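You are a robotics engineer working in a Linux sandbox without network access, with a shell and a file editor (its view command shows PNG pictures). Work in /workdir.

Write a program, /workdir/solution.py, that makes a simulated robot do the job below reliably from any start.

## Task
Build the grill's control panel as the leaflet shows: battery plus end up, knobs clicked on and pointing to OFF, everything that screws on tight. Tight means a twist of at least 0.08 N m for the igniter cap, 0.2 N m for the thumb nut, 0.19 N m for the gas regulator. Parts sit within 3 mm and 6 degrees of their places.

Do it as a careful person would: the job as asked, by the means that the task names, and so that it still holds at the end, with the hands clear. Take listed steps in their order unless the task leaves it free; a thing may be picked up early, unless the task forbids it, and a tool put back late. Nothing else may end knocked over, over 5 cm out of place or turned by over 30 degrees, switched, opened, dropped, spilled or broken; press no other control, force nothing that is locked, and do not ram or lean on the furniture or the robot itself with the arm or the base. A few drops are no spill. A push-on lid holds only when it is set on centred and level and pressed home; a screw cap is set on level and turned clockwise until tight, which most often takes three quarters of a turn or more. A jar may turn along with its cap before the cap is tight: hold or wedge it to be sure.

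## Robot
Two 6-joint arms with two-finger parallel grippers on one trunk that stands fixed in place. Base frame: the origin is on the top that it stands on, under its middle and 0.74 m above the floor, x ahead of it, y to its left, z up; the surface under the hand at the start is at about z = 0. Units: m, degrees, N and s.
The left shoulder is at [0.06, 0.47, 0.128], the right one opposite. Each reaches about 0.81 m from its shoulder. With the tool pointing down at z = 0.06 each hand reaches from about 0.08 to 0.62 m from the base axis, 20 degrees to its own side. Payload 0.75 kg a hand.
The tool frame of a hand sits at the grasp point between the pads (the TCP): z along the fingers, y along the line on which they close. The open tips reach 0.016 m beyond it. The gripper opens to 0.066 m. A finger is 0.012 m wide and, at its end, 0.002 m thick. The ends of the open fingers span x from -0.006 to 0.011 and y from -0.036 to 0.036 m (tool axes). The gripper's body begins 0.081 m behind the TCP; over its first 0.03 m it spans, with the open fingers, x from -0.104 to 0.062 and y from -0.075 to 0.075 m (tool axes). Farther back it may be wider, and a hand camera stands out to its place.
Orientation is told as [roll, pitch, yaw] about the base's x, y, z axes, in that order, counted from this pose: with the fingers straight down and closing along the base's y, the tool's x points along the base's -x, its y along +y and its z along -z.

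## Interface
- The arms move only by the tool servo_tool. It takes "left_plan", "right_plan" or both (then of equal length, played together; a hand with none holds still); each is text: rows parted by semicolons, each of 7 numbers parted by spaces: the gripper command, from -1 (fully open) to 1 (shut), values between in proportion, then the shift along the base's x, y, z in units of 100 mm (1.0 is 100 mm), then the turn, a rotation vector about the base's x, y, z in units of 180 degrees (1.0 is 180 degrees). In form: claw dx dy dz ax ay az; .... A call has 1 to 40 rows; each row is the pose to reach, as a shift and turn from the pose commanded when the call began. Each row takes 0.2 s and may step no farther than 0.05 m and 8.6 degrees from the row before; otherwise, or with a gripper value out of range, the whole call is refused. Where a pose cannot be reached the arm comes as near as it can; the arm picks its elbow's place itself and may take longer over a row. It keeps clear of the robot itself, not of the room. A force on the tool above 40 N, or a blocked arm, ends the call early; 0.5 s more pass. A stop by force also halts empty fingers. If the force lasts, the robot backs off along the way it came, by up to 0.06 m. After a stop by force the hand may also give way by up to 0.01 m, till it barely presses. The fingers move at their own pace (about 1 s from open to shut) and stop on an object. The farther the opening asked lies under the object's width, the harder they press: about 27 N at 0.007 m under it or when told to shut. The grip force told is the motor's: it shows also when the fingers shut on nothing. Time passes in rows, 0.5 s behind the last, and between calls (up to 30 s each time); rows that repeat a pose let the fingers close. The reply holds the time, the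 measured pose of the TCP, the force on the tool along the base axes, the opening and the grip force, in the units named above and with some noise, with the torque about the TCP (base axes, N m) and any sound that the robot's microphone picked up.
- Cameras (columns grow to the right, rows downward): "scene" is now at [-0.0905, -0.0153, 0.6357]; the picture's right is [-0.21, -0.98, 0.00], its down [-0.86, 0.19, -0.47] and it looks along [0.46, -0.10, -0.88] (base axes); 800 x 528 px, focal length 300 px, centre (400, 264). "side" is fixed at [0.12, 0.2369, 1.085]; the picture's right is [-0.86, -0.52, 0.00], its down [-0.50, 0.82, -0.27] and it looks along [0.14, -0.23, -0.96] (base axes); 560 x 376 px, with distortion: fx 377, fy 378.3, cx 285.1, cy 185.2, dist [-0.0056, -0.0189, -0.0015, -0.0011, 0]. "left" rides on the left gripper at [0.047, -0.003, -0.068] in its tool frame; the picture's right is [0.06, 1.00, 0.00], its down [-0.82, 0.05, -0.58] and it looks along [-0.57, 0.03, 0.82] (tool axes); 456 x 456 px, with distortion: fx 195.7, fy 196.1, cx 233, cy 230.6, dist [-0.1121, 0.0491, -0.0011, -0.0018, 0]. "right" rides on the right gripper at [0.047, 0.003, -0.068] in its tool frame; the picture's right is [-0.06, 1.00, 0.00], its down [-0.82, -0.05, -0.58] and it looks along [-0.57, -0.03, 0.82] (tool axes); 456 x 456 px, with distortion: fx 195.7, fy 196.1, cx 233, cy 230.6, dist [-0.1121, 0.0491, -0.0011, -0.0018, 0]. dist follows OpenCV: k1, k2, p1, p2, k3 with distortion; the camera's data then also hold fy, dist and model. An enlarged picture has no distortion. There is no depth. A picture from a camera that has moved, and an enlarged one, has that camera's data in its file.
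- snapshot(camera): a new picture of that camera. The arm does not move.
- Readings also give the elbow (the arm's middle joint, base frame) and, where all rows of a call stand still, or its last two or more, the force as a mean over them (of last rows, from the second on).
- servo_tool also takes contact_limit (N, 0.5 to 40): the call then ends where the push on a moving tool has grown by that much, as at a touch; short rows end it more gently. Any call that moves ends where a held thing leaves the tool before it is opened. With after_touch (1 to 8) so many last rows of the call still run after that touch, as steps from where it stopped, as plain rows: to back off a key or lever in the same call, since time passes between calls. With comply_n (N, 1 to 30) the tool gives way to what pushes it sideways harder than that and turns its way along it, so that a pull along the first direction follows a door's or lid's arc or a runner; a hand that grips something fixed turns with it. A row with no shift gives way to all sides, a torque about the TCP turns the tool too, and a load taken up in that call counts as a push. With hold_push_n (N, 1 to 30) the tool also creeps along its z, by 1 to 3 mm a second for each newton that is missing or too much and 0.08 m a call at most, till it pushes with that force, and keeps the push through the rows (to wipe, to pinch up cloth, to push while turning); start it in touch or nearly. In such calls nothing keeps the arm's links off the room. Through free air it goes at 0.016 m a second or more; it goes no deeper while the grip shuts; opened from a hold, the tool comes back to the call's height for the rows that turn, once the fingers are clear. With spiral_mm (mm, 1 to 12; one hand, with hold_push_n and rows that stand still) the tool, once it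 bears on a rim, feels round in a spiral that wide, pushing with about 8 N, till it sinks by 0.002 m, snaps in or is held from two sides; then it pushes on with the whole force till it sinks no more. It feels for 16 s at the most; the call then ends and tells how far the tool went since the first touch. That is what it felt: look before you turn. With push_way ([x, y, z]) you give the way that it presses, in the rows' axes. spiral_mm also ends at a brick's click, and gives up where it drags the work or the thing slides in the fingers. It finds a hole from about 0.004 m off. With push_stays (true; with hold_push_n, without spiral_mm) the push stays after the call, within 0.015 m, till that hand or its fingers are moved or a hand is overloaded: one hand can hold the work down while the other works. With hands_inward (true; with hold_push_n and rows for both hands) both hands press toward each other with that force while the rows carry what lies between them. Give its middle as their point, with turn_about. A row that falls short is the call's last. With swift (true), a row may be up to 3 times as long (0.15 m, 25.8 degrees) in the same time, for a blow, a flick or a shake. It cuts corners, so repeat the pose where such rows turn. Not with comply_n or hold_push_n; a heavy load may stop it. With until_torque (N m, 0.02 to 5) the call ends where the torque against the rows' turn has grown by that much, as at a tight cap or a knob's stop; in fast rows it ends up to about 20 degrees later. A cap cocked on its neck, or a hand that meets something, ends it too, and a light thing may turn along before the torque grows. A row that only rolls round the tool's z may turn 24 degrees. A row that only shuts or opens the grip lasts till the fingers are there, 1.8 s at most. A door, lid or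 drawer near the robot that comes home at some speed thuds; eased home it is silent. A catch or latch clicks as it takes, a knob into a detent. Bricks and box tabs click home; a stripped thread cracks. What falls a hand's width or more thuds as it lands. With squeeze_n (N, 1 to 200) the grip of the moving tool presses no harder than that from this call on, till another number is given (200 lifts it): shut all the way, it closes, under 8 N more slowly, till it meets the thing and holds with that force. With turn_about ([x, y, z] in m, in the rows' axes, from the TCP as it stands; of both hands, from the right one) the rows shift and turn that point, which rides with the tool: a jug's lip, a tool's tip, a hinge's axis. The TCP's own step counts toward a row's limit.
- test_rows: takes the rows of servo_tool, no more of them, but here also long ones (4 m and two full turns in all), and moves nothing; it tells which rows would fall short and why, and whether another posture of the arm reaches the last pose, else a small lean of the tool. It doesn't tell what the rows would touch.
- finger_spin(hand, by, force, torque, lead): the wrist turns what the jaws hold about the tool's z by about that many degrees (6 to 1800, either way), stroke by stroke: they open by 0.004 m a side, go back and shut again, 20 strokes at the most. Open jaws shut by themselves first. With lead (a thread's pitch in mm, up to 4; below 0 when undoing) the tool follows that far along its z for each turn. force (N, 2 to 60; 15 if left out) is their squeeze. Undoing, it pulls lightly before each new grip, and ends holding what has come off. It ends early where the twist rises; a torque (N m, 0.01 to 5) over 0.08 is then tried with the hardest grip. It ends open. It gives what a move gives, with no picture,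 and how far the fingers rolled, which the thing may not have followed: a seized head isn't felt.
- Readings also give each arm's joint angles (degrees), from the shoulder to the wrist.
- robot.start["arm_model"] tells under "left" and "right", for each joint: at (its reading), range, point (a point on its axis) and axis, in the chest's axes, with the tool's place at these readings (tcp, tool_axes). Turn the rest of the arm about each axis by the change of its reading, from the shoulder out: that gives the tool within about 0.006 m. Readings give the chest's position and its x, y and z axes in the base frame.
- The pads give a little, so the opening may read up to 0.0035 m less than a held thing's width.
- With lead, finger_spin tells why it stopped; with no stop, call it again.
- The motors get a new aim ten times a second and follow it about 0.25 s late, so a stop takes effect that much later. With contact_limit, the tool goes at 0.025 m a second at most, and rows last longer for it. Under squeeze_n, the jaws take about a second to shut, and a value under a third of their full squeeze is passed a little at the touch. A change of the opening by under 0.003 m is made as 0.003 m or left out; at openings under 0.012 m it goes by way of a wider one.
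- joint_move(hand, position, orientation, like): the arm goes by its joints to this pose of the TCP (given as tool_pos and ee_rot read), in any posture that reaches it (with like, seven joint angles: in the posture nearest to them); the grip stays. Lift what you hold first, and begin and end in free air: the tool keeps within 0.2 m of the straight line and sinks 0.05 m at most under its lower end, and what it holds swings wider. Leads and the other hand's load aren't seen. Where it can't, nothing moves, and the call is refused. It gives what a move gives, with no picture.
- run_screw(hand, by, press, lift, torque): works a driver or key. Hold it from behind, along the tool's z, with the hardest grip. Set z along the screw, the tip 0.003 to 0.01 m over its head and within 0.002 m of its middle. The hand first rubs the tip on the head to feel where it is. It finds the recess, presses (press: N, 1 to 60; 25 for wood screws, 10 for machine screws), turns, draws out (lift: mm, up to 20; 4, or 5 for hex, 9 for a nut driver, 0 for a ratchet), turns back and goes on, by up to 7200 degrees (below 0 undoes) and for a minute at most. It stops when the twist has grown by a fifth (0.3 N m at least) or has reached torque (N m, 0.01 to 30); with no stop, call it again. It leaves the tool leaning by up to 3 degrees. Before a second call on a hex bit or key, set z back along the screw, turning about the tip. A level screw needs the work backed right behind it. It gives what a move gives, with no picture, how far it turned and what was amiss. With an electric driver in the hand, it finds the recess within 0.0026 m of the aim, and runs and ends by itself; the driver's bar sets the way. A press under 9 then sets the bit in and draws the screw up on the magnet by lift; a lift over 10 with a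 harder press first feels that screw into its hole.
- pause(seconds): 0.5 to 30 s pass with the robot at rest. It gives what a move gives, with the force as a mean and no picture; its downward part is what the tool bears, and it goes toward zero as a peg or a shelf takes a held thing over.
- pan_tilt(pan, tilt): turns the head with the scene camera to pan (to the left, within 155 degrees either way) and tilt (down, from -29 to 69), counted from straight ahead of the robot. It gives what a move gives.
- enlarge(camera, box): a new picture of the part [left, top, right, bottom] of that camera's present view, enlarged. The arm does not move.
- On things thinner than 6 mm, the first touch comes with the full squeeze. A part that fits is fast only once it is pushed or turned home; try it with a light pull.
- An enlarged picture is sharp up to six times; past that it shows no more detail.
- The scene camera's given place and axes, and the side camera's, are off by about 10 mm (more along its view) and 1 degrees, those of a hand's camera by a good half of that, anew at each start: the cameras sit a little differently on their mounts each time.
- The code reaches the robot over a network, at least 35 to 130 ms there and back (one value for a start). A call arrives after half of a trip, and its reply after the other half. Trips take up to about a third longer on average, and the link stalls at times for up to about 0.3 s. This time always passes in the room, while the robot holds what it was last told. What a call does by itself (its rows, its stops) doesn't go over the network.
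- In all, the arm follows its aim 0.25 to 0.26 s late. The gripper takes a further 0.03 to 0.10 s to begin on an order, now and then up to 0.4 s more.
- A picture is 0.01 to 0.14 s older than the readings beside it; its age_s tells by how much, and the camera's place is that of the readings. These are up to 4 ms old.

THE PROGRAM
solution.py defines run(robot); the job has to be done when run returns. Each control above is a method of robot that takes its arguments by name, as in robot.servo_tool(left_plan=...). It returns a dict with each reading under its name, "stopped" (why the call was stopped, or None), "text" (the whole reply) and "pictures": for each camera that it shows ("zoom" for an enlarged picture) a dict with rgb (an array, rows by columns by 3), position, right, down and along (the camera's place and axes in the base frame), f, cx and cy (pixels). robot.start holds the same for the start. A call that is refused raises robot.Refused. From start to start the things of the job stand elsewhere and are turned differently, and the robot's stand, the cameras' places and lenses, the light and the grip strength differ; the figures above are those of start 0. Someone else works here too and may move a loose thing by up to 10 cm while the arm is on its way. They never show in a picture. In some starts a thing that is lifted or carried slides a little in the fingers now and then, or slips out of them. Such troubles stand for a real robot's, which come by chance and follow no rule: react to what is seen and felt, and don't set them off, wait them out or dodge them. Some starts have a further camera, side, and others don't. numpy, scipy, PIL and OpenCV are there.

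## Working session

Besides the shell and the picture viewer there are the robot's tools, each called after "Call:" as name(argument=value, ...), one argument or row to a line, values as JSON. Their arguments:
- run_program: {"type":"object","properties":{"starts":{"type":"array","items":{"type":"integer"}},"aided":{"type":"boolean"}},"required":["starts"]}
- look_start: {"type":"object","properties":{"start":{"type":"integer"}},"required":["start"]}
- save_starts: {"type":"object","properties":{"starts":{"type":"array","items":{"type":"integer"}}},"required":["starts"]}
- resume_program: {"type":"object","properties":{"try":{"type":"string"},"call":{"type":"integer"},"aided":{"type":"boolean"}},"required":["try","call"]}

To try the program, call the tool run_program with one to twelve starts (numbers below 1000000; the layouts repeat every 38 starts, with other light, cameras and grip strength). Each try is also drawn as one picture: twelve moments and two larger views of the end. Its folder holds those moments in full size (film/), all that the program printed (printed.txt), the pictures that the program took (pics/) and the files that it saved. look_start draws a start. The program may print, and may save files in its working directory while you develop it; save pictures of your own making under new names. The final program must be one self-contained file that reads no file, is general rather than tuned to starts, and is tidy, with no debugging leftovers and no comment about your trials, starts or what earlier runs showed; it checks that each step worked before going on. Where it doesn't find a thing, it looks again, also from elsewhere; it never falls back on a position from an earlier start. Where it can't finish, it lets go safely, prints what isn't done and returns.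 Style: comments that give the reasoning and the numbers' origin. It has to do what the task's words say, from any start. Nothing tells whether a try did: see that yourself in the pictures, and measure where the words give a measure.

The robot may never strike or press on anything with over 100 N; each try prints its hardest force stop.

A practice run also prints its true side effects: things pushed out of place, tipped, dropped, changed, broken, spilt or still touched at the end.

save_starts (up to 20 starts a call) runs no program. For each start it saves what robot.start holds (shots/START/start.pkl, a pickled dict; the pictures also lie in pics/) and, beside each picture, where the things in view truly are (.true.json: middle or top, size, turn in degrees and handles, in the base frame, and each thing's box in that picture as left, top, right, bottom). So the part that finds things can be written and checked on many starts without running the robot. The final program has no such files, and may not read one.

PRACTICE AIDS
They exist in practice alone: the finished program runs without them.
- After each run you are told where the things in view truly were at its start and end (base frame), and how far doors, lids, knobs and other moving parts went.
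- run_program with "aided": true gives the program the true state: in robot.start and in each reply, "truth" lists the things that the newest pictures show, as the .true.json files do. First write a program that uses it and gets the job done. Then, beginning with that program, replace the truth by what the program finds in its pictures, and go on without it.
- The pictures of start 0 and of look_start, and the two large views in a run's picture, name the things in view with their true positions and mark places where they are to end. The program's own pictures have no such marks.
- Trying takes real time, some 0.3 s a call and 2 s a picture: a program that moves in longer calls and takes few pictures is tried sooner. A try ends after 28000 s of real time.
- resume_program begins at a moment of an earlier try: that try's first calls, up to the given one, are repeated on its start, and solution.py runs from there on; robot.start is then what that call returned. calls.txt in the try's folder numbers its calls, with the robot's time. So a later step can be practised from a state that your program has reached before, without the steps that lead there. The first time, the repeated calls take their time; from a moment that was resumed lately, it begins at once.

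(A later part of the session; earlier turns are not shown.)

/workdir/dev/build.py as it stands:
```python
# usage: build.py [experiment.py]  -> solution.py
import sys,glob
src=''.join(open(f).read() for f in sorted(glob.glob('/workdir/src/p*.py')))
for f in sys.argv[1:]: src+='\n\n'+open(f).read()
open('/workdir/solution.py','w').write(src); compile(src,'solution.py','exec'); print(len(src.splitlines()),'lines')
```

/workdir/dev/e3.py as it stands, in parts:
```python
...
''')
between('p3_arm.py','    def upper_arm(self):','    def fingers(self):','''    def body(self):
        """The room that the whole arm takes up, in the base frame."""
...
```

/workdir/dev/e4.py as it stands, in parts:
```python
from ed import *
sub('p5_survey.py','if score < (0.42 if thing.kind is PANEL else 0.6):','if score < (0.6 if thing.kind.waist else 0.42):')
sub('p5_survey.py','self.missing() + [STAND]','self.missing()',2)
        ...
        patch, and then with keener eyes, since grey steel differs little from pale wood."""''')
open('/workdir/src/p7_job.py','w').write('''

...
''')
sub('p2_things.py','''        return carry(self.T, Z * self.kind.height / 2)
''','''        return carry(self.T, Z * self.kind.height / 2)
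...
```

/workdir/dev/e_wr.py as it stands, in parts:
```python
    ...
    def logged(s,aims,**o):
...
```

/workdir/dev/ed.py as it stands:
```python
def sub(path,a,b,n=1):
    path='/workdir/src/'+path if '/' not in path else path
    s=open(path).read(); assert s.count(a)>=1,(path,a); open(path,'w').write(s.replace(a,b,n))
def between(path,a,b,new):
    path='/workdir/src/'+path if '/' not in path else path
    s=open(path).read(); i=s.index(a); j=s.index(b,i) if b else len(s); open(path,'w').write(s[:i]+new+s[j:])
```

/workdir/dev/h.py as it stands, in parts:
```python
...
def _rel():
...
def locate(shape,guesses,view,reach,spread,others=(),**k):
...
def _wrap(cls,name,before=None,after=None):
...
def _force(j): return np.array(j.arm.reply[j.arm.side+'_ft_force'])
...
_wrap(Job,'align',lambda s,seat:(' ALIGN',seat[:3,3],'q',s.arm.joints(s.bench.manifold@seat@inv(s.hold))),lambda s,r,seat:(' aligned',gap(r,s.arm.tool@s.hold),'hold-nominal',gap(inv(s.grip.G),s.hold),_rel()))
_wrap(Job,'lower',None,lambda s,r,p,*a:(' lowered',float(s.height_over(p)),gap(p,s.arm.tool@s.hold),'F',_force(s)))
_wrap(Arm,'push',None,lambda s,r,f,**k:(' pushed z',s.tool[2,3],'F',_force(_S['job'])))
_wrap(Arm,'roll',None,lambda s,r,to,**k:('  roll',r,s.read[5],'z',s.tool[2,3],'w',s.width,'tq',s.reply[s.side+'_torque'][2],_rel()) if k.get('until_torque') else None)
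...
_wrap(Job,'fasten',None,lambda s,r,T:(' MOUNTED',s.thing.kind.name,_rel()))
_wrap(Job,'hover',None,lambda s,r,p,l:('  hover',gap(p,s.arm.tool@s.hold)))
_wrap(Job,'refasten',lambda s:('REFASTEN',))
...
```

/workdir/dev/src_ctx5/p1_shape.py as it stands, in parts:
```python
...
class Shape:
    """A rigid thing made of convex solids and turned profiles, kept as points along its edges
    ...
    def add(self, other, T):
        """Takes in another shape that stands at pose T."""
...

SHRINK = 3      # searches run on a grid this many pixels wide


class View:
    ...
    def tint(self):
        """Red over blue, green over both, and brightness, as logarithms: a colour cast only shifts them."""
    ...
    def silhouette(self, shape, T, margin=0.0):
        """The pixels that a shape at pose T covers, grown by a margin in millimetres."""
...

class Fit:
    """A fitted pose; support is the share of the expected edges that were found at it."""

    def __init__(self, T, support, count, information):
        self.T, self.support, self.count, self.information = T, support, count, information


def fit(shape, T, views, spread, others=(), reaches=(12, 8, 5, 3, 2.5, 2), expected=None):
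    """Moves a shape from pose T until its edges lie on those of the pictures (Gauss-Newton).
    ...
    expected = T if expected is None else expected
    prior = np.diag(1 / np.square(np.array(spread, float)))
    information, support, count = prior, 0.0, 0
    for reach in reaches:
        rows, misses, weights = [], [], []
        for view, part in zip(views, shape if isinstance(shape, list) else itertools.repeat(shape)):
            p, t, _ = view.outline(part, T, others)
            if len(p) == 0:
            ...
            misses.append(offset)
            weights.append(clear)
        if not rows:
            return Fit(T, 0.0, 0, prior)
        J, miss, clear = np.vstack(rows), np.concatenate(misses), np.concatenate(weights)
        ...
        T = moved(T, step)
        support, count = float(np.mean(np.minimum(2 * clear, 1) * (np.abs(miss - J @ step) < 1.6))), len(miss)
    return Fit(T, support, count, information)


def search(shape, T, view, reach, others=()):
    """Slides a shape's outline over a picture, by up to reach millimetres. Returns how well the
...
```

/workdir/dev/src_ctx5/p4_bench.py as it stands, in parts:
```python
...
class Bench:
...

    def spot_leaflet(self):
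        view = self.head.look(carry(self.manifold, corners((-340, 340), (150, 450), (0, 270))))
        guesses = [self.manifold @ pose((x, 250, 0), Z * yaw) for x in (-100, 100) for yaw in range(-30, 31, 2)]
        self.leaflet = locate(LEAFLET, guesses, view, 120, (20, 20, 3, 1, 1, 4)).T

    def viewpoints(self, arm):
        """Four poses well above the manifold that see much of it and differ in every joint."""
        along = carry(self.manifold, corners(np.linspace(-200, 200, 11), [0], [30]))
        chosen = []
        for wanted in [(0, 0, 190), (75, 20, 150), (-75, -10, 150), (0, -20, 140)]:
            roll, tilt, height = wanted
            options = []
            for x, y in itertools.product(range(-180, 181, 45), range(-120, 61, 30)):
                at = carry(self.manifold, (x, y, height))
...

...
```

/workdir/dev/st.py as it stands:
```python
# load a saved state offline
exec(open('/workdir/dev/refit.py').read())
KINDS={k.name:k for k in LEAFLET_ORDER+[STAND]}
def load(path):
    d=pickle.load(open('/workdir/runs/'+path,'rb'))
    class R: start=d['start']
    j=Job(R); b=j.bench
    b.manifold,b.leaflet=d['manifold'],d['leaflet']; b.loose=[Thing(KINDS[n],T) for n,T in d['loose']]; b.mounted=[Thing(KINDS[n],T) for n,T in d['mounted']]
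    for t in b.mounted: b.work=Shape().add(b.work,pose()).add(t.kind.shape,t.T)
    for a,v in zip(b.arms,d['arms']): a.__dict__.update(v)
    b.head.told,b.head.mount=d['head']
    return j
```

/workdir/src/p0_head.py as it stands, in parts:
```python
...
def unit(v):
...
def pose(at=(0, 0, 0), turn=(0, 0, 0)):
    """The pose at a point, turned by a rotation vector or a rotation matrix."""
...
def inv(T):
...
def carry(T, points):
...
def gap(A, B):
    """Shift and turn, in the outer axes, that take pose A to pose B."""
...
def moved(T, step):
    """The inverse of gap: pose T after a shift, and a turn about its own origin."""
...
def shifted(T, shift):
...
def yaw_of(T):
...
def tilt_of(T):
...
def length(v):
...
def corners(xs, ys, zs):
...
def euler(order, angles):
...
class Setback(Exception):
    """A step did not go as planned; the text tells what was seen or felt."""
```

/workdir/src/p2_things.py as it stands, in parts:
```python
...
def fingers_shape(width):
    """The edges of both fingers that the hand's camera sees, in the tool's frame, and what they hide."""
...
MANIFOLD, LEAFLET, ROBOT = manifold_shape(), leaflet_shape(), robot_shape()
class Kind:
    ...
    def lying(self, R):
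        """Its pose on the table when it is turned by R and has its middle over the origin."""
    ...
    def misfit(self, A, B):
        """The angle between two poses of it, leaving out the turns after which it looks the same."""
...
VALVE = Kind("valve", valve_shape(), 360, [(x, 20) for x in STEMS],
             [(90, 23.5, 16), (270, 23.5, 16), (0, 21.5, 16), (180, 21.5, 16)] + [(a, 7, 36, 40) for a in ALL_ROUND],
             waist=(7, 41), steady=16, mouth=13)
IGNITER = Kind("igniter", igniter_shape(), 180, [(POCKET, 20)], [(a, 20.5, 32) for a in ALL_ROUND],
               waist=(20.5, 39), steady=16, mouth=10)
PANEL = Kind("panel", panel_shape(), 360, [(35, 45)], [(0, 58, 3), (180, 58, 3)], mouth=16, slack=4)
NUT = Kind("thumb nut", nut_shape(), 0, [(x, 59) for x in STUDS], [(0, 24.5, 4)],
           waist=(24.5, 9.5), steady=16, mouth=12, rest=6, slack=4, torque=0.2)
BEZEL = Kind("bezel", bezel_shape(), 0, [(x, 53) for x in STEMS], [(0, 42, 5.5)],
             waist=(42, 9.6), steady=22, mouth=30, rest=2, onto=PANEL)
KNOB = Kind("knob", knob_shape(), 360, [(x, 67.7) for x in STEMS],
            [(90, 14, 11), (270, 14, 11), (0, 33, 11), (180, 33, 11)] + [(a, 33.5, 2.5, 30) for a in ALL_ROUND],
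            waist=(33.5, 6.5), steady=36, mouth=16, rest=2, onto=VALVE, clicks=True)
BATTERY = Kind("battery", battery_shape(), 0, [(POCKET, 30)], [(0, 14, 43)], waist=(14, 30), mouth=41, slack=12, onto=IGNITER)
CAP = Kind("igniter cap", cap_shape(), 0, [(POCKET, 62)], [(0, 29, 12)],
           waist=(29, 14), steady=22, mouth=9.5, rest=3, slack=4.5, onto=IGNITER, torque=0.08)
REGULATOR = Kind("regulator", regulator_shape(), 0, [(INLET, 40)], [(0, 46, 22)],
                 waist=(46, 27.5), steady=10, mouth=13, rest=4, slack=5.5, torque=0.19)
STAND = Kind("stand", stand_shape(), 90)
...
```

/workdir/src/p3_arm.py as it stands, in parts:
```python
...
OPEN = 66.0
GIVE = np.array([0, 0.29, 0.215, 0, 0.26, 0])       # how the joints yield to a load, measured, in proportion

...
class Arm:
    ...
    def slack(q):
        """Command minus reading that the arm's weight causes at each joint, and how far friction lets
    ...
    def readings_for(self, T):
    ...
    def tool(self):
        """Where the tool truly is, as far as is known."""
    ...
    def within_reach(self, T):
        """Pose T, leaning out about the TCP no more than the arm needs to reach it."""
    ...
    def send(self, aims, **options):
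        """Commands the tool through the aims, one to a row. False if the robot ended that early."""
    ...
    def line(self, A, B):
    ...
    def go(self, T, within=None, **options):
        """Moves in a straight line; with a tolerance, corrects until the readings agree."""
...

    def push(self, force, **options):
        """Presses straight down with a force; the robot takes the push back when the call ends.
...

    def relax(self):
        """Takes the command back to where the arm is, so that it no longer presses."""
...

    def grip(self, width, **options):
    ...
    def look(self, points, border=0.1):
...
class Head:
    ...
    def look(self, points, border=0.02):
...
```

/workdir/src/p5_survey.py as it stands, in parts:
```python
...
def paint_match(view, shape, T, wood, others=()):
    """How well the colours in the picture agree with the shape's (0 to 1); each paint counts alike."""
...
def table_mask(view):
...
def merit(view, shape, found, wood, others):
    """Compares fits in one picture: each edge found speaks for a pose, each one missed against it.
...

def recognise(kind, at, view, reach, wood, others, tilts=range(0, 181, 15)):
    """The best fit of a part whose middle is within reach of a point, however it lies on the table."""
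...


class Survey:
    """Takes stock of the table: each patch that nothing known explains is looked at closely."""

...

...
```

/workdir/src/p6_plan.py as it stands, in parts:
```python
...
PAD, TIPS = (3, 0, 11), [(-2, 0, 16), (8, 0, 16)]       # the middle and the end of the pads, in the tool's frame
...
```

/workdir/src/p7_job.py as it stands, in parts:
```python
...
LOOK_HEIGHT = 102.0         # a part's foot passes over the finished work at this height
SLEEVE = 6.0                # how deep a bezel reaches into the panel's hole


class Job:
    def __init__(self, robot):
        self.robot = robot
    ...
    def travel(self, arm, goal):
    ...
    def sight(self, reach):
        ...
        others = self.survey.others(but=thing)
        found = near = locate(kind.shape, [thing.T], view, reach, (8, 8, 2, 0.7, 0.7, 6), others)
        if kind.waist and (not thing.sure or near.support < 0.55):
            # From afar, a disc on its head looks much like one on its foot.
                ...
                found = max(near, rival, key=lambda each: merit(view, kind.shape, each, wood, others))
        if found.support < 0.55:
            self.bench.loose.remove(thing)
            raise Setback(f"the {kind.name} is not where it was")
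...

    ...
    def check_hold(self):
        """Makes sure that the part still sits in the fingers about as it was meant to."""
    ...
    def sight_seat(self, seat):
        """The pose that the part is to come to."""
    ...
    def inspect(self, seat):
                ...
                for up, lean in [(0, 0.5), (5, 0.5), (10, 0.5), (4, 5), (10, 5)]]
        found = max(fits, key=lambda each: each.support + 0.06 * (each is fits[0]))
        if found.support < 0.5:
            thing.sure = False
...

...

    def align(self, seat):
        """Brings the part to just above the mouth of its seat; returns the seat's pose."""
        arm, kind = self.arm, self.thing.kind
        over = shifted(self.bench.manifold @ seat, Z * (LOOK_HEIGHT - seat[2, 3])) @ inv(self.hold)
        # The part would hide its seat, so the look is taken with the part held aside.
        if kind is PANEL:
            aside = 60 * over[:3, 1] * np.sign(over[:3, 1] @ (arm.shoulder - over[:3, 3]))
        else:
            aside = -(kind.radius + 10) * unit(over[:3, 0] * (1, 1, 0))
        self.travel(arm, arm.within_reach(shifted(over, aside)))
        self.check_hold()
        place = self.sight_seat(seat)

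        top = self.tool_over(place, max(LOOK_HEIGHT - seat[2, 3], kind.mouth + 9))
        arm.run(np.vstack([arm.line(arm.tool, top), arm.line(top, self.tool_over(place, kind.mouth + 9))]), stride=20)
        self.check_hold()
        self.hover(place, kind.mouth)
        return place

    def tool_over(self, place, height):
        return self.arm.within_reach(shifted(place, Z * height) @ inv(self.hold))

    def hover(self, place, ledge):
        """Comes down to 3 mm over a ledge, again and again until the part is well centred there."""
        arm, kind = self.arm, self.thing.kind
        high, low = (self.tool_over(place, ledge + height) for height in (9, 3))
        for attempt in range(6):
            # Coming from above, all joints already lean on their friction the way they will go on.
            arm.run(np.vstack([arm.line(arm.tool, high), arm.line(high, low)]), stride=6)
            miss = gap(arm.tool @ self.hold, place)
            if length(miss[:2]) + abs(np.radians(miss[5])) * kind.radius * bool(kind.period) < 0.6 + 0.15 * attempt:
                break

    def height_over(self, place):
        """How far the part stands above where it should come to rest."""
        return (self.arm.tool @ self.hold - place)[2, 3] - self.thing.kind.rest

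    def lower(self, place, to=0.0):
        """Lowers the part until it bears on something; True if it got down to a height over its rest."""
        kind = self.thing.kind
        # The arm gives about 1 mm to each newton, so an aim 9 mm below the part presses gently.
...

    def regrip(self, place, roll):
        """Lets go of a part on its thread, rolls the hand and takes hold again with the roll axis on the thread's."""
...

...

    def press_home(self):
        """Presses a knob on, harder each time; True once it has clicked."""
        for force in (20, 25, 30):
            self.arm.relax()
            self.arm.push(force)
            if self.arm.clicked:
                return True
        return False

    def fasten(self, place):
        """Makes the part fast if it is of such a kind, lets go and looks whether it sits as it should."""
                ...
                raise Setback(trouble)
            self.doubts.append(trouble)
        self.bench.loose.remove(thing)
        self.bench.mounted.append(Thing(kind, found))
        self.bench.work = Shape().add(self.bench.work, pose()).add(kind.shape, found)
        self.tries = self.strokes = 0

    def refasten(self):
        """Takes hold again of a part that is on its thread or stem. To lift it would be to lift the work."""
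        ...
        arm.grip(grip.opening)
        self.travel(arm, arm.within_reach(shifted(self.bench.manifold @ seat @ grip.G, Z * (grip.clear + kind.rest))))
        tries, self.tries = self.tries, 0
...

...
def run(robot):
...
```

```bash
cd /workdir && cp -r src dev/src_ctx8 && cat > dev/x1.py <<'EOF'
exec(open('/workdir/dev/ed.py').read())
# --- arm
sub('p3_arm.py',"GIVE = np.array([0, 0.29, 0.215, 0, 0.26, 0])       # how the joints yield to a load, measured, in proportion",
"GIVE = np.array([0, 0.29, 0.215, 0, 0.26, 0])       # degrees that the joints yield to one N m, as measured")
between('p3_arm.py',"    def push(self, force, **options):","    def relax(self):",'''    def settle(self, T):
        """Comes down to a pose from a little farther up, so that the joints end leaning on their friction
        the way they would go on. A degree at the shoulder and at the elbow is more than their play."""
        goal = self.readings_for(T)
        above = goal + (0, -1, -1, 0, 2, 0)
        self.run(np.vstack([self.line(self.tool, self.place(above + self.error)), np.linspace(above, goal, 8)]), stride=5)

    def push(self, force):
        """Presses straight down, by the command at which the soft joints give just that force."""
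        sinks = np.array([-gap(self.tool, self.place(self.read + self.error + step))[2] for step in np.eye(6)])
        sag, play = self.slack(self.read)
        lag = sag + (GIVE > 0) * np.sign(sinks) * play + GIVE * force * np.degrees(sinks) / 1000
        self.send(self.place(self.read + np.linspace(self.lag, lag, 7)[[1, 2, 3, 4, 5, 6, 6]]))

''')
# --- job
between('p7_job.py',"    def align(self, seat):","    def regrip(self",'''    def align(self, seat):
        """Looks at the seat and brings the part over it; returns the seat's pose."""
        arm, kind = self.arm, self.thing.kind
        over = shifted(self.bench.manifold @ seat, Z * (LOOK_HEIGHT - seat[2, 3])) @ inv(self.hold)
        # The part would hide its seat, so the look is taken with the part held aside.
        if kind is PANEL:
            aside = 60 * over[:3, 1] * np.sign(over[:3, 1] @ (arm.shoulder - over[:3, 3]))
        else:
            aside = -(kind.radius + 10) * unit(over[:3, 0] * (1, 1, 0))
        self.travel(arm, arm.within_reach(shifted(over, aside)))
        self.check_hold()
        place = self.sight_seat(seat)
        top, near = (self.tool_over(place, max(height, kind.mouth + 18)) for height in (LOOK_HEIGHT - seat[2, 3], 0))
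        arm.run(np.vstack([arm.line(arm.tool, top), arm.line(top, near)]), stride=20)
        return place

    def tool_over(self, place, height):
        return self.arm.within_reach(shifted(place, Z * height) @ inv(self.hold))

    def height_over(self, place):
        return (self.arm.tool @ self.hold - place)[2, 3]

    def hover(self, place, ledge):
        """Comes down to 3 mm over a ledge, again and again until the part is well centred there."""
        arm, kind, too_high = self.arm, self.thing.kind, 0
        for attempt in range(6):
            arm.settle(self.tool_over(place, ledge + 3))
            miss = gap(shifted(place, Z * (ledge + 3)), arm.tool @ self.hold)
            too_high += miss[2] > 4
            if too_high == 2:
                raise Setback(f"something is in the way of the {kind.name}")
            aside = length(miss[:2]) + abs(np.radians(miss[5])) * kind.radius * bool(kind.period)
            if aside < 0.6 + 0.15 * attempt and abs(miss[2]) < 2.5:
                break

    def lower(self, place, floor):
        """Lowers the part to a height over its seat, or until it bears on something before that."""
        # The arm gives about 1 mm to each newton, so steps of 9 mm press gently.
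        for height in np.maximum(np.arange(self.height_over(place) - 12, floor - 16, -9), floor - 4):
            self.arm.go(self.tool_over(place, height), stride=4, pressing=True)
            if self.height_over(place) > height + 6:
                break

    def sink(self, place, ledge, floor, slack, asides):
        """Lowers the part past a ledge to its floor; where it catches, it is lifted and tried a little aside.
        Heights are read to about a millimetre, so the slack grows with each try that ends near the floor."""
        for aside in asides:
            self.arm.relax()
            self.arm.settle(self.tool_over(place, ledge + 10))
            self.check_hold()
            self.hover(place @ pose((*aside, 0)), ledge)
            self.lower(place @ pose((*aside, 0)), floor)
            if self.height_over(place) < floor + slack:
                return True
            slack += 0.3 * (self.height_over(place) < floor + slack + 1.5)
        return False

    def insert(self, seat):
        """Sets the part into or onto its seat; returns the seat's pose."""
        arm, kind = self.arm, self.thing.kind
        for asides in (CROSS, SQUARE, 2 * CROSS):
            place = self.align(seat)
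            if self.sink(place, kind.mouth, kind.rest, kind.slack, asides):
                if kind is BEZEL:
                    # Its sleeve is in the hole once the fingertips, which reach below its disc, are on the panel.
                    tips = max(SLEEVE - carry(inv(self.hold), TIPS)[:, 2].min(), 0.5)
                    self.sink(place, SLEEVE, tips, 1.8, CROSS)
                return place
            arm.relax()
            arm.go(self.tool_over(place, kind.mouth + 10), stride=6)
        raise Setback(f"the {kind.name} does not go into its seat")

''')
sub('p7_job.py','''SLEEVE = 6.0                # how deep a bezel reaches into the panel's hole
''','''SLEEVE = 6.0                # how deep a bezel reaches into the panel's hole
# Where to try a part that catches: the seats leave it about 1 mm to each side, and sights err by as much.
CROSS = 1.3 * np.array([(0, 0), (1, 0), (-1, 0), (0, 1), (0, -1)])
SQUARE = 1.5 * np.array([(0, 0), (1, 1), (-1, -1), (1, -1), (-1, 1)])
''')
between('p7_job.py',"    def press_home(self):","    def fasten(self",'''    def press_home(self):
        """Presses a knob on, harder each time; True once it has clicked."""
        for force in (12, 18, 24, 30):
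            self.arm.push(force)
            if self.arm.clicked:
                return True
        return False

''')
sub('p7_job.py','''            self.doubts.append(trouble)
        self.bench.loose.remove(thing)
''','''            self.doubts.append(trouble)
        if seated:
            # Its height and lean are the seat's; only within its play is the picture a better guide.
            play = np.array([1.2, 1.2, 0, 0, 0, np.degrees(1.2 / kind.radius)])
            found = moved(seat, np.clip(gap(seat, found), -play, play))
        self.bench.loose.remove(thing)
''')
sub('p7_job.py',"self.travel(arm, arm.within_reach(shifted(self.bench.manifold @ seat @ grip.G, Z * (grip.clear + kind.rest))))",
"self.travel(arm, arm.within_reach(shifted(self.bench.manifold @ seat @ grip.G, Z * (grip.clear + kind.rest))))")
# --- kinds
sub('p2_things.py','waist=(7, 41), steady=16, mouth=13)','waist=(7, 41), steady=16, mouth=13, slack=4.5)')
sub('p2_things.py','waist=(20.5, 39), steady=16, mouth=10)','waist=(20.5, 39), steady=16, mouth=11, slack=3.5)')
sub('p2_things.py','mouth=16, slack=4)','mouth=16.5, slack=3.5)')
sub('p2_things.py','mouth=12, rest=6, slack=4, torque=0.2)','mouth=12, rest=5.5, slack=2.3, torque=0.2)')
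sub('p2_things.py','mouth=30, rest=2, onto=PANEL)','mouth=30, rest=18, onto=PANEL)')
sub('p2_things.py','mouth=16, rest=2, onto=VALVE','mouth=15, rest=1.5, slack=5, onto=VALVE')
sub('p2_things.py','mouth=41, slack=12','mouth=42.5, slack=12')
sub('p2_things.py','mouth=9.5, rest=3, slack=4.5','mouth=10.5, rest=3.7, slack=2.6')
sub('p2_things.py','mouth=13, rest=4, slack=5.5','mouth=14, rest=5, slack=4')
EOF
python3 dev/x1.py && grep -n "kind.rest\|BEZEL.rest" src/*.py; cat dev/vt.py | head -30; cat dev/t34.py | head -40
```

```text
src/p7_job.py:276:            if self.sink(place, kind.mouth, kind.rest, kind.slack, asides):
src/p7_job.py:331:        self.hold = self.gripped = inv(self.arm.tool) @ shifted(place, Z * self.thing.kind.rest)
src/p7_job.py:370:        self.travel(arm, arm.within_reach(shifted(self.bench.manifold @ seat @ grip.G, Z * (grip.clear + kind.rest))))
# dev helpers: load the source parts into one namespace
import glob, pickle, sys, time, re
sys.path.insert(0,'/workdir/dev')
from mont import mont
for _f in sorted(glob.glob('/workdir/src/p*.py')):
    exec(compile(open(_f).read(),_f,'exec'))
np.set_printoptions(precision=2,suppress=True,linewidth=170)
def campose(p):
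    R=np.array([p['right'],p['down'],p['along']],float).T; u,_,v=np.linalg.svd(R)
    return pose(np.array(p['position'])*1000,u@v)
def draw(view,items,others=(),scale=1,img=None):
    im=cv2.resize(view.rgb[...,::-1],None,fx=scale,fy=scale,interpolation=cv2.INTER_CUBIC) if img is None else img
    im=np.ascontiguousarray(im)
    for shape,T in items:
        p,t,_=view.outline(shape,T,others)
        if not len(p): continue
        px,n=view.across(T,p,t); off,cl=view.find_edges(px,n,2)
        for a,o,c in zip(px,off,cl):
            a=(a+.5)*scale-.5
            cv2.circle(im,(int(a[0]*16),int(a[1]*16)),14,(0,255,0) if abs(o)<1.6 and c>.25 else (255,0,255),-1,cv2.LINE_AA,4)
    return im
def bundle(make,P,views,poses,spread,reaches,free=None,sig=1.0,verbose=True,others=None):
    names=list(free or P); P=dict(P); P0=dict(P); poses=list(poses); exp=list(poses); K=len(names)
    for reach in reaches:
        cache={}
        def get(key):
            if key not in cache:
                mk=(lambda Q:make(Q)) if key is None else (lambda Q:make(Q,key))
                S=mk(P); Sd=[]
                for n in names:
__name__='x'; exec(open('/workdir/dev/t26.py').read())
F=pickle.load(open('fallen.pkl','rb')); part=int(sys.argv[1]); out=[]; t0=time.time()
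ST={s:pickle.load(open(f'/workdir/runs/035_start{s}/state0.pkl','rb')) for s in set(f[0] for f in F)}
for i,(s,n,tl,v,T,sup) in enumerate(F):
    if i%2!=part: continue
    view=mk(v); st=ST[s]; k=K[n]; mid=carry(T,Z*k.height/2)
    oth=[(MANIFOLD,st['manifold'],1)]+([(fingers_shape(round(v[5])),v[4],1.5)] if v[4] is not None else [])
    cov=~table_mask(view)|np.any([view.silhouette(a,b,5) for a,b,_ in oth],axis=0)
    wood=np.median(view.tint[~cov] if (~cov).sum()>500 else view.tint.reshape(-1,3),axis=0)
    f=recognise(k,mid+(2,-2,0),view,14,wood,oth); p=paint_match(view,k.shape,f.T,wood,oth); e=angle_between(f.T[:3,2],T[:3,2])
    out.append((f.support,p))
    if e>10 or abs(tilt_of(f.T)-tl)>8 or f.support*p<.55: print(f"{i}{'H' if v[4] is None else 'h'} {n} {tl} -> {tilt_of(f.T):.0f} axis err {e:.0f} sup {f.support:.2f} (was {sup:.2f}) paint {p:.2f}")
print(np.quantile(out,[.05,.1,.5],axis=0).T,(time.time()-t0)/len(out))
```

```bash
cd /workdir && cat > dev/x2.py <<'EOF'
exec(open('/workdir/dev/ed.py').read())
sub('p2_things.py','mouth=30, rest=18, onto=PANEL)','mouth=30, rest=1, onto=PANEL)')
sub('p7_job.py','''        for aside in asides:
            self.arm.relax()
''','''        for aside in asides:
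''')
sub('p7_job.py','''            slack += 0.3 * (self.height_over(place) < floor + slack + 1.5)
''','''            slack += 0.3 * (self.height_over(place) < floor + slack + 1.5)
            self.arm.relax()
''')
sub('p7_job.py','''            if self.sink(place, kind.mouth, kind.rest, kind.slack, asides):
''','''            if self.sink(place, kind.mouth, SLEEVE + 12 if kind is BEZEL else kind.rest, kind.slack, asides):
''')
sub('p7_job.py','''            arm.relax()
            arm.go(self.tool_over(place, kind.mouth + 10), stride=6)
''','''            arm.go(self.tool_over(place, kind.mouth + 10), stride=6)
''')
# support
sub('p1_shape.py','''        rows, misses, weights = [], [], []
''','''        rows, misses, weights, ways = [], [], [], []
''')
sub('p1_shape.py','''            weights.append(clear)
''','''            weights.append(clear)
            ways.append(normals)
''')
sub('p1_shape.py','''        support, count = float(np.mean(np.minimum(2 * clear, 1) * (np.abs(miss - J @ step) < 1.6))), len(miss)
    return Fit(T, support, count, information)
''','''    found = np.minimum(2 * clear, 1) * (np.abs(miss - J @ step) < 1.6)
    # Edges that are found in one direction alone are the gaps between the planks.
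    facing = np.square(np.vstack(ways) @ [np.cos(FAN), np.sin(FAN)]) ** 2
    weakest = ((found @ facing + 2 * found.mean()) / (facing.sum(0) + 2)).min()
    r = Fit(T, float(min(found.mean(), 2 * weakest)), len(found)); r.mean, r.weakest = found.mean(), weakest
    return r
''')
sub('p1_shape.py','''    information, support, count = prior, 0.0, 0
''','')
sub('p1_shape.py','return Fit(T, 0.0, 0, prior)','return Fit(T, 0.0, 0)')
between('p1_shape.py','class Fit:','def fit(','''class Fit:
    """A fitted pose; support is the share of the count of expected edge points that were found at it."""

    def __init__(self, T, support, count):
        self.T, self.support, self.count = T, support, count


''')
sub('p1_shape.py','''SHRINK = 3      # searches run on a grid this many pixels wide
''','''SHRINK = 3      # searches run on a grid this many pixels wide
FAN = np.radians(np.arange(0, 180, 15))
''')
EOF
python3 dev/x2.py; grep -n "information" src/*.py
cat > dev/t50.py <<'EOF'
# weakest-direction share of true fits, by caller and kind
exec(open('/workdir/dev/st.py').read())
import collections,os
R=collections.defaultdict(list); rng=np.random.default_rng(0)
for run in sys.argv[1:]:
    for f in glob.glob(f'/workdir/runs/{run}/views/*.pkl'):
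        d=pickle.load(open(f,'rb'))
        if d['who'] not in('sight','sight_held','inspect','sight_work') or d['sup']<.5 or rng.random()>.3: continue
        n=int(os.path.basename(f)[:-4]); v,d=logged(run,n); k=KINDS[d['kind']]
        if d['who']=='sight_held': oth=[(fingers_shape(round(d['width'])),pose(),1.5)]
        else: oth=[(fingers_shape(round(d['width'])),d['tool'],1.5)]
        shape=k.shape
        if d['who']=='sight_work':
            shape=MANIFOLD
            for nm,T in d['mounted']: shape=Shape().add(shape,pose()).add(KINDS[nm].shape,T)
        if d['who']=='inspect': continue
        g=fit(shape,d['T'],[v],(2,2,2,.5,.5,1),oth,(3,2))
        if g.count: R[d['who'],d['kind'] if d['who']!='sight_work' else ''].append((g.mean,g.weakest,run,n))
for k,r in sorted(R.items()):
    a=np.array([x[:2] for x in r]); w=r[np.argmin(a[:,1]/a[:,0])]
    print(k,len(r),'mean',np.quantile(a[:,0],[0,.1,.5]),'ratio',np.quantile(a[:,1]/a[:,0],[0,.1,.5]),w[2:])
EOF
OMP_NUM_THREADS=1 python3 dev/t50.py 037_start2 037_start4 037_start6 037_start11 037_start9
```

```text
src/p1_shape.py:307:            information = J.T @ (J * weight[:, None]) + prior
src/p1_shape.py:308:            step = np.linalg.solve(information, J.T @ (weight * miss) - prior @ drift)
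('sight', 'battery') 7 mean [0.6  0.62 0.79] ratio [0.78 0.84 0.94] ('037_start9', 253)
('sight', 'bezel') 13 mean [0.79 0.84 0.92] ratio [0.9  0.9  0.95] ('037_start6', 168)
('sight', 'igniter') 5 mean [0.75 0.78 0.85] ratio [0.84 0.88 0.94] ('037_start6', 63)
('sight', 'igniter cap') 6 mean [0.8  0.81 0.87] ratio [0.94 0.94 0.96] ('037_start6', 268)
('sight', 'knob') 10 mean [0.74 0.8  0.86] ratio [0.87 0.88 0.93] ('037_start11', 213)
('sight', 'panel') 1 mean [1. 1. 1.] ratio [1. 1. 1.] ('037_start2', 94)
('sight', 'regulator') 4 mean [0.91 0.92 0.93] ratio [0.95 0.96 0.99] ('037_start9', 286)
('sight', 'thumb nut') 18 mean [0.64 0.69 0.76] ratio [0.87 0.91 0.94] ('037_start2', 125)
('sight', 'valve') 14 mean [0.75 0.8  0.9 ] ratio [0.88 0.9  0.94] ('037_start11', 20)
('sight_held', 'battery') 13 mean [0.59 0.67 0.9 ] ratio [0.35 0.61 0.91] ('037_start11', 300)
('sight_held', 'bezel') 27 mean [0.75 0.85 0.93] ratio [0.88 0.91 0.97] ('037_start4', 258)
('sight_held', 'igniter') 13 mean [0.63 0.65 0.77] ratio [0.78 0.82 0.9 ] ('037_start2', 83)
('sight_held', 'igniter cap') 10 mean [0.7  0.74 0.79] ratio [0.86 0.86 0.91] ('037_start2', 313)
('sight_held', 'knob') 34 mean [0.78 0.9  0.94] ratio [0.73 0.92 0.97] ('037_start6', 218)
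('sight_held', 'panel') 6 mean [0.94 0.95 0.98] ratio [0.96 0.97 0.98] ('037_start9', 82)
('sight_held', 'regulator') 9 mean [0.88 0.9  0.96] ratio [0.96 0.96 0.98] ('037_start2', 329)
('sight_held', 'thumb nut') 30 mean [0.67 0.73 0.78] ratio [0.85 0.9  0.96] ('037_start2', 129)
('sight_held', 'valve') 45 mean [0.78 0.84 0.91] ratio [0.8  0.93 0.97] ('037_start2', 60)
('sight_work', '') 57 mean [0.41 0.63 0.73] ratio [0.64 0.79 0.91] ('037_start9', 199)
```

```bash
cd /workdir && grep -l "cannot be brought" runs/03[4-7]*/log.txt; grep -n "sight sup\|replan" runs/037_start11/log.txt | tail -24 | cut -c1-150
```

```text
runs/037_start8/log.txt
runs/037_start9/log.txt
853:[744]    v160 sight sup 0.87 236 moved [-0.2  0.5 -0.7  0.5  0.3  0. ]
903:[775]    v174 sight sup 0.86 242 moved [-6.9 -1.   0.3  0.  -0.1 -0.5]
906:[778]    v175 sight sup 0.93 231 moved [-0.1 -0.2  0.3 -0.1  0.  -0.2]
924:[790]    v180 sight sup 0.9 223 moved [-0.   0.  -0.1 -0.1  0.4  0.1]
930:[796]    v181 sight sup 0.88 239 moved [ 0.5 -0.3 -1.6 -0.5 -0.1  0.3]
933:[799]    v182 sight sup 0.88 231 moved [-0.  -0.1  0.3 -0.3  0.1  0. ]
982:[829]    v197 sight sup 0.93 228 moved [-1.9 -0.7  1.8  0.4 -0.  -0.3]
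985:[832]    v198 sight sup 0.93 217 moved [ 0.1 -0.1 -0.3 -0.   0.1 -0.5]
1032:[860]    v213 sight sup 0.84 238 moved [-2.3 -0.2  1.4  0.1  0.2 -0.4]
1036:[864]    v214 sight sup 0.92 232 moved [ 0.2  0.3  0.4  0.1 -0.1 -0. ]
1202:[1013]    v255 sight sup 0.88 206 moved [-2.1 -1.6  0.6  0.1  0.  -0. ]
1207:[1016]    v256 sight sup 0.82 206 moved [ 0.2  0.2  1.  -0.1 -0.   0. ]
1281:[1077]    v272 sight sup 0.94 87 moved [-1.1 -1.6  0.4 -0.  -0.1  0. ]
1286:[1080]    v273 sight sup 0.87 86 moved [ 0.1  0.2 -0.3  0.1 -0.1  0. ]
1322:[1128]    v277 sight sup 0.93 92 moved [-0.4 -0.3 -4.2 -0.   0.1 -0. ]
1327:[1131]    v278 sight sup 0.93 84 moved [ 0.7 -0.2 -1.7 -0.1  0.  -0. ]
1356:[1175]    v280 sight sup 0.99 84 moved [-0.3  0.6  0.2  0.  -0.   0. ]
1361:[1178]    v281 sight sup 0.93 84 moved [ 0.3  0.1 -0.5 -0.  -0.   0. ]
1429:[1237]    v297 sight sup 0.9 95 moved [-0.7 -0.7 -0.4 -0.  -0.1 -0. ]
1434:[1240]    v298 sight sup 0.91 92 moved [ 0.2 -0.4 -0.7 -0.1  0.1  0. ]
1501:[1270]    v313 sight sup 0.87 272 moved [-3.9  0.  -0.4 -0.2 -0.8  0. ]
1506:[1273]    v314 sight sup 0.77 273 moved [-0.1  0.3 -0.2  0.4 -0.2  0.4]
1649:[1338]    v329 sight sup 0.92 416 moved [-3.6 -3.   1.8 -0.  -0.1  0. ]
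1654:[1341]    v330 sight sup 0.95 391 moved [ 0.  -0.   0.3 -0.   0.2 -0. ]
```

```bash
cd /workdir && for r in 037_start8 037_start9; do n=$(grep -n "cannot be brought" runs/$r/log.txt | head -1 | cut -d: -f1); sed -n "1,${n}p" runs/$r/log.txt | grep -E "sight sup|replan|PICK" | tail -5 | cut -c1-170; done
```

```text
[494]    v138 sight sup 0.24 215 moved [-10.3  -8.2   0.1   0.    0.3  -0. ]
[494]  replan [ 243.4 -576.1    8.3] tilt 58.06 TRUE [ 466.5 -136.9    8. ] foot 0 yaw 164 tilt 0
[496] PICK thumb nut right final False cost 106.67 w 24.5 [ 243.4 -576.1    8.3] tilt 58.06 q [-19.9  10.3 126.4  -9.7  72.3 -13.4]
[499]    v139 sight sup 0.11 155 moved [ 13.3 -18.5   0.    0.   -0.   -1.1]
[499]  replan [ 258.9 -560.8   12.3] tilt 88.65 TRUE [ 466.5 -136.9    8. ] foot 0 yaw 164 tilt 0
[543]    v142 sight sup 0.0 0 moved [ 3.5 -8.8  0.   0.   0.   0. ]
[543]  replan [219.1 -90.8   1.2] tilt 19.97 TRUE [ 61.9 -61.1   8. ] foot 0 yaw -123 tilt 0
[546] PICK thumb nut right final True cost 31.61 w 24.5 [219.1 -90.8   1.2] tilt 19.97 q [ 65.8  10.9 121.9   5.6  27.5 161.9]
[549]    v143 sight sup 0.39 76 moved [ -8.2 -14.3  -0.    0.    0.    0.5]
[549]  replan [ 209.7 -111.8   -0. ] tilt 0.08 TRUE [ 61.9 -61.1   8. ] foot 0 yaw -123 tilt 0
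```

```bash
cd /workdir && cat > dev/t51.py <<'EOF'
exec(open('/workdir/dev/st.py').read())
import collections,os
def woodof(v,d):
    cov=~table_mask(v)|v.silhouette(fingers_shape(round(d['width'])),d['tool'],5)
    return np.median(v.tint[~cov] if (~cov).sum()>500 else v.tint.reshape(-1,3),axis=0)
for run,ns in (('037_start8',(136,137,138,139)),('037_start9',(140,141,143))):
  for n in ns:
    v,d=logged(run,n)
    if d['who']!='sight': continue
    k=KINDS[d['kind']]; oth=[(fingers_shape(round(d['width'])),d['tool'],1.5)]; w=woodof(v,d)
    f=recognise(k,carry(d['guess'],Z*k.height/2),v,20,w,oth)
    print(run,n,k.name,'sup %.2f mean %.2f weakest %.2f tilt %.0f count %d paint %.2f'%(f.support,f.mean,f.weakest,tilt_of(f.T),f.count,paint_match(v,k.shape,f.T,w,oth)))
R=collections.defaultdict(list); rng=np.random.default_rng(0)
for run in sys.argv[1:]:
    for f in glob.glob(f'/workdir/runs/{run}/views/*.pkl'):
        d=pickle.load(open(f,'rb'))
        if d['who']!='sight' or d['sup']<.5 or KINDS[d['kind']].period: continue
        n=int(os.path.basename(f)[:-4]); v,d=logged(run,n); k=KINDS[d['kind']]; w=woodof(v,d)
        oth=[(fingers_shape(round(d['width'])),d['tool'],1.5)]
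        a,b=[locate(k.shape,[T],v,6,(8,8,2,.7,.7,6),oth) for T in (d['T'],d['T']@pose(Z*k.height,X*180))]
        ma,mb=[merit(v,k.shape,e,w,oth) for e in (a,b)]
        R[k.name].append((mb/ma,ma,mb,run,n,round(tilt_of(d['T']))))
for k,r in R.items():
    print(k,len(r),np.quantile([x[0] for x in r],[.5,.9]))
    for x in sorted(r,key=lambda x:-x[0])[:5]: print('   ',np.array(x[:3]),x[3:])
EOF
OMP_NUM_THREADS=1 python3 dev/t51.py 037_start2 037_start4 037_start6 037_start11 037_start9 037_start8
```

```text
037_start8 136 thumb nut sup 0.16 mean 0.56 weakest 0.08 tilt 134 count 187 paint 1.00
037_start8 137 thumb nut sup 0.22 mean 0.22 weakest 0.16 tilt 59 count 136 paint 1.00
037_start8 138 thumb nut sup 0.12 mean 0.55 weakest 0.06 tilt 58 count 188 paint 1.00
037_start8 139 thumb nut sup 0.14 mean 0.18 weakest 0.07 tilt 102 count 195 paint 1.00
037_start9 140 thumb nut sup 0.59 mean 0.59 weakest 0.36 tilt 92 count 188 paint 0.69
037_start9 141 thumb nut sup 0.41 mean 0.41 weakest 0.26 tilt 90 count 182 paint 0.98
037_start9 143 thumb nut sup 0.28 mean 0.28 weakest 0.17 tilt 58 count 181 paint 0.99
thumb nut 55 [-0.09  0.15]
    [ 6.42 -0.51 -3.28] ('037_start9', 140, 86)
    [  0.74 -10.52  -7.77] ('037_start9', 127, 115)
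    [0.39 9.65 3.8 ] ('037_start6', 116, 0)
    [ 0.32 10.13  3.28] ('037_start8', 103, 0)
    [ 0.17 10.9   1.85] ('037_start8', 141, 0)
battery 35 [nan nan]
    [ inf 0.   0.44] ('037_start2', 295, 1)
    [nan  0. -0.] ('037_start2', 296, 1)
    [ inf 0.   0.23] ('037_start11', 272, 0)
    [inf 0.  0.5] ('037_start11', 297, 0)
    [ inf 0.   0.48] ('037_start11', 280, 0)
bezel 44 [-0.14  0.04]
    [ 1.76  8.84 15.53] ('037_start11', 159, 0)
    [ 0.26 10.96  2.81] ('037_start11', 144, 0)
    [ 0.15 12.43  1.83] ('037_start11', 145, 1)
    [ 0.09 14.54  1.27] ('037_start11', 123, 1)
    [ 0.05 12.52  0.58] ('037_start9', 190, 0)
igniter cap 15 [0.47 0.65]
    [ 0.77 10.34  7.91] ('037_start4', 357, 0)
    [ 0.66 13.14  8.73] ('037_start8', 371, 0)
    [ 0.62 10.84  6.73] ('037_start11', 313, 1)
    [ 0.61 13.47  8.24] ('037_start9', 269, 0)
    [ 0.59 12.42  7.3 ] ('037_start4', 358, 0)
regulator 16 [0.71 0.82]
    [ 0.85 16.36 13.92] ('037_start2', 327, 0)
    [ 0.83 13.23 11.01] ('037_start4', 377, 0)
    [ 0.82 16.51 13.46] ('037_start8', 387, 0)
    [ 0.79 17.98 14.24] ('037_start6', 284, 0)
    [ 0.76 16.27 12.28] ('037_start9', 285, 0)/workdir/dev/t51.py:22: RuntimeWarning: invalid value encountered in scalar divide
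  R[k.name].append((mb/ma,ma,mb,run,n,round(tilt_of(d['T']))))
/workdir/dev/t51.py:22: RuntimeWarning: divide by zero encountered in scalar divide
  R[k.name].append((mb/ma,ma,mb,run,n,round(tilt_of(d['T']))))
```

```bash
cd /workdir && cat > dev/x3.py <<'EOF'
exec(open('/workdir/dev/ed.py').read())
sub('p1_shape.py','''    r = Fit(T, float(min(found.mean(), 2 * weakest)), len(found)); r.mean, r.weakest = found.mean(), weakest
    return r
''','''    return Fit(T, float(min(found.mean(), 2.5 * weakest)), len(found))
''')
between('p7_job.py','''        if kind.waist and (not thing.sure or near.support < 0.55):''','''        if found.support < 0.55:
            self.bench.loose''','''        rivals = []
        if kind.steady and not kind.period:
            # A disc on its head looks much like one on its foot.
            flipped = thing.T @ pose(Z * kind.height, X * 180)
            rivals.append(locate(kind.shape, [flipped], view, reach, (8, 8, 2, 0.7, 0.7, 6), others))
        wood = self.survey.wood(view)
        doubtful = not thing.sure and (near.support < 0.7 or tilt_of(near.T) > 4)
        if kind.waist and (doubtful or near.support < 0.55):
            rivals.append(recognise(kind, thing.middle, view, 20, wood, others, thing.raised))
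        rivals = [each for each in rivals if kind.misfit(near.T, each.T) > 4 or each.support > near.support + 0.1]
        found = max([near, *rivals], key=lambda each: merit(view, kind.shape, each, wood, others))
''')
sub('p7_job.py','found = near = locate(kind.shape, [thing.T]','near = locate(kind.shape, [thing.T]')
between('p5_survey.py','def recognise(','class Survey:','''def recognise(kind, at, view, reach, wood, others, raised=False):
    """The best fit of a part whose middle is within reach of a point, however it lies:
    on the table, or if it is raised, at about that point's height."""
    fits = []
    for tilt in range(0, 181, 15):
        flat = tilt % 180 == 0
        guesses = [pose(at * (1, 1, 0), Z * yaw) @ kind.lying(euler("YZ", (tilt, spin)))
                   for spin in range(0, 1 if flat else kind.period or 1, 45)
                   for yaw in range(0, kind.period or 1 if flat else 360, 15)]
        guesses = [shifted(T, raised * (at - carry(T, Z * kind.height / 2))) for T in guesses]
        found = sorted((search(kind.shape, T, view, reach) for T in guesses), key=lambda each: -each[0])
        give = 0.7 if flat else 4
        spread = (10, 10, 5 if raised else 1.5, give, give, 10)
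        fits += [fit(kind.shape, T, [view], spread, others, (22, 15, 10, 7, 5, 3, 2))
                 for _, T in found[:6 if tilt % 30 == 0 else 3]]
    fits = sorted(fits, key=lambda each: -each.support)[:15]
    return max(fits, key=lambda each: merit(view, kind.shape, each, wood, others))


''')
sub('p7_job.py','''        found = max(fits, key=lambda each: each.support + 0.06 * (each is fits[0]))
''','''        if max(each.support for each in fits) < 0.7:
            leaning = [work @ seat @ pose(Z * 8, euler("Z", yaw) @ X * 14) for yaw in range(0, 360, 60)]
            fits.append(locate(shape, leaning, view, 8, (3, 3, 3, 6, 6, 4), others, tries=6))
        found = max(fits, key=lambda each: each.support + 0.06 * (each is fits[0]))
''')
between('p4_bench.py','    def spot_leaflet(self):','    def viewpoints(','''    def spot_leaflet(self):
        """Finds the leaflet, which stands behind the manifold. Its grid of pictures also fits
        one column aside, though only in part, so many places are tried."""
        view = self.head.look(carry(self.manifold, corners((-340, 340), (150, 450), (0, 270))))
        for xs, ys, turn in ((120, (200, 240, 280), 12), (240, (160, 220, 280, 340), 30)):
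            guesses = [self.manifold @ pose((x, y, 0), Z * yaw)
                       for x in range(-xs, xs + 1, 40) for y in ys for yaw in range(-turn, turn + 1, 2)]
            found = locate(LEAFLET, guesses, view, 40, (20, 20, 3, 1, 1, 4), tries=12)
            if found.support > 0.7:
                break
        self.leaflet = found.T

''')
EOF
python3 dev/x3.py; grep -n "spot_leaflet" runs/03[57]*/log.txt | cut -c1-120
cat > dev/t52.py <<'EOF'
exec(open('/workdir/dev/st.py').read())
import os
for f in sorted(glob.glob('/workdir/runs/03[57]*/log.txt')):
    run=f.split('/')[-2]; m=re.search(r'v(\d+) spot_leaflet',open(f).read())
    if not m: continue
    v,d=logged(run,int(m[1])); j=load(run+'/state0.pkl'); b=j.bench; b.head.look=lambda p:v
    t=time.time(); b.spot_leaflet(); g=fit(LEAFLET,b.leaflet,[v],(1,1,1,.1,.1,.1),reaches=(2,))
    print(run,(inv(b.manifold)@b.leaflet)[:3,3],round(yaw_of(inv(b.manifold)@b.leaflet)),round(g.support,2),'was',round(d['sup'],2),round(time.time()-t,1))
EOF
OMP_NUM_THREADS=1 python3 dev/t52.py
```

```text
runs/035_start10/log.txt:21:[37]    v3 spot_leaflet sup 0.39 1019 moved [-135.1  -41.     3.6   -1.3    0.1   27.3]
runs/035_start11/log.txt:21:[35]    v3 spot_leaflet sup 0.94 872 moved [   6.6 -162.3    7.2   -0.5   -0.3   31.6]
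runs/035_start13/log.txt:21:[37]    v3 spot_leaflet sup 0.95 872 moved [  22.1 -192.4    7.4    0.4    0.2   30.6]
runs/035_start14/log.txt:21:[37]    v3 spot_leaflet sup 0.93 872 moved [-20.6 -88.2   3.3  -0.1   0.4  29.5]
runs/035_start17/log.txt:21:[37]    v3 spot_leaflet sup 0.94 872 moved [-5.9  0.8  8.8  0.1  0.2 23.3]
runs/035_start9/log.txt:21:[37]    v3 spot_leaflet sup 0.93 872 moved [-18.3 -42.7   7.2  -0.2   0.2  30.2]
runs/037_start10/log.txt:21:[37]    v3 spot_leaflet sup 0.39 1019 moved [-134.9  -41.4    3.2   -1.1    0.1   27.5]
runs/037_start11/log.txt:21:[35]    v3 spot_leaflet sup 0.94 872 moved [   6.5 -162.3    7.2   -0.5   -0.3   31.6]
runs/037_start12/log.txt:21:[37]    v3 spot_leaflet sup 0.95 872 moved [ 18.6 -28.3   7.9   0.    0.   25.1]
runs/037_start2/log.txt:21:[37]    v3 spot_leaflet sup 0.95 934 moved [ -41.8 -202.1    3.6    0.2    0.3   35.1]
runs/037_start4/log.txt:21:[37]    v3 spot_leaflet sup 0.95 872 moved [  -1.4 -103.8    6.6    0.     0.3   34. ]
runs/037_start6/log.txt:21:[35]    v3 spot_leaflet sup 0.96 872 moved [   0.3 -120.4    7.3    0.5    0.3   28.8]
runs/037_start8/log.txt:21:[37]    v3 spot_leaflet sup 0.94 872 moved [-15.1 -46.9   6.1   0.1   0.1  29.9]
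runs/037_start9/log.txt:21:[37]    v3 spot_leaflet sup 0.93 872 moved [-18.4 -42.6   7.3  -0.1   0.2  30.2]
035_start10 [-89.12 199.81   7.94] 0 0.93 was 0.39 0.8
035_start11 [ 64.96 256.99   7.46] 3 0.93 was 0.94 0.8
035_start13 [ 93.16 264.87   7.34] 1 0.95 was 0.95 0.7
035_start14 [ -8.93 229.53   3.58] 0 0.94 was 0.93 0.7
035_start17 [-100.71  244.19    8.78] -7 0.93 was 0.94 0.7
035_start9 [-57.53 231.23   7.22] 0 0.93 was 0.93 0.7
037_start10 [-86.39 200.12   7.46] 0 0.93 was 0.39 0.7
037_start11 [ 65.07 256.81   7.63] 3 0.94 was 0.94 0.8
037_start12 [-70.09 265.99   7.83] -5 0.94 was 0.95 0.7
037_start2 [103.15 212.29   3.71] 5 0.94 was 0.95 0.7
037_start4 [  6.41 250.29   6.89] 5 0.96 was 0.95 0.7
037_start6 [ 20.43 251.06   7.26] -1 0.95 was 0.96 0.7
037_start8 [-49.8  236.52   6.42] 1 0.94 was 0.94 0.7
037_start9 [-57.66 231.16   7.26] 0 0.93 was 0.93 0.7
```

```bash
cd /workdir && python3 - <<'EOF'
exec(open('/workdir/dev/ed.py').read())
h='/workdir/dev/h.py'
sub(h,"""lambda s,r,p,*a:(' lowered',float(s.height_over(p)),gap(p,s.arm.tool@s.hold),'F',_force(s)))""","""lambda s,r,p,fl:(' lowered',float(s.height_over(p)-fl),gap(p,s.arm.tool@s.hold),'F',_force(s),_rel()))""")
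sub(h,"""(' pushed z',s.tool[2,3],'F',_force(_S['job']))""","""(' pushed',f,'at',s.tool[:3,3],'F',_force(_S['job']),s.clicked)""")
sub(h,"""lambda s,r,p,l:('  hover',gap(p,s.arm.tool@s.hold)))""","""lambda s,r,p,l:('  hover',gap(shifted(p,Z*(l+3)),s.arm.tool@s.hold),'el',s.arm.read[2],_rel()))
_wrap(Job,'sink',None,lambda s,r,*a:(' SUNK',s.thing.kind.name,r))""")
EOF
python3 dev/build.py dev/h.py
```

```text
2141 lines
```

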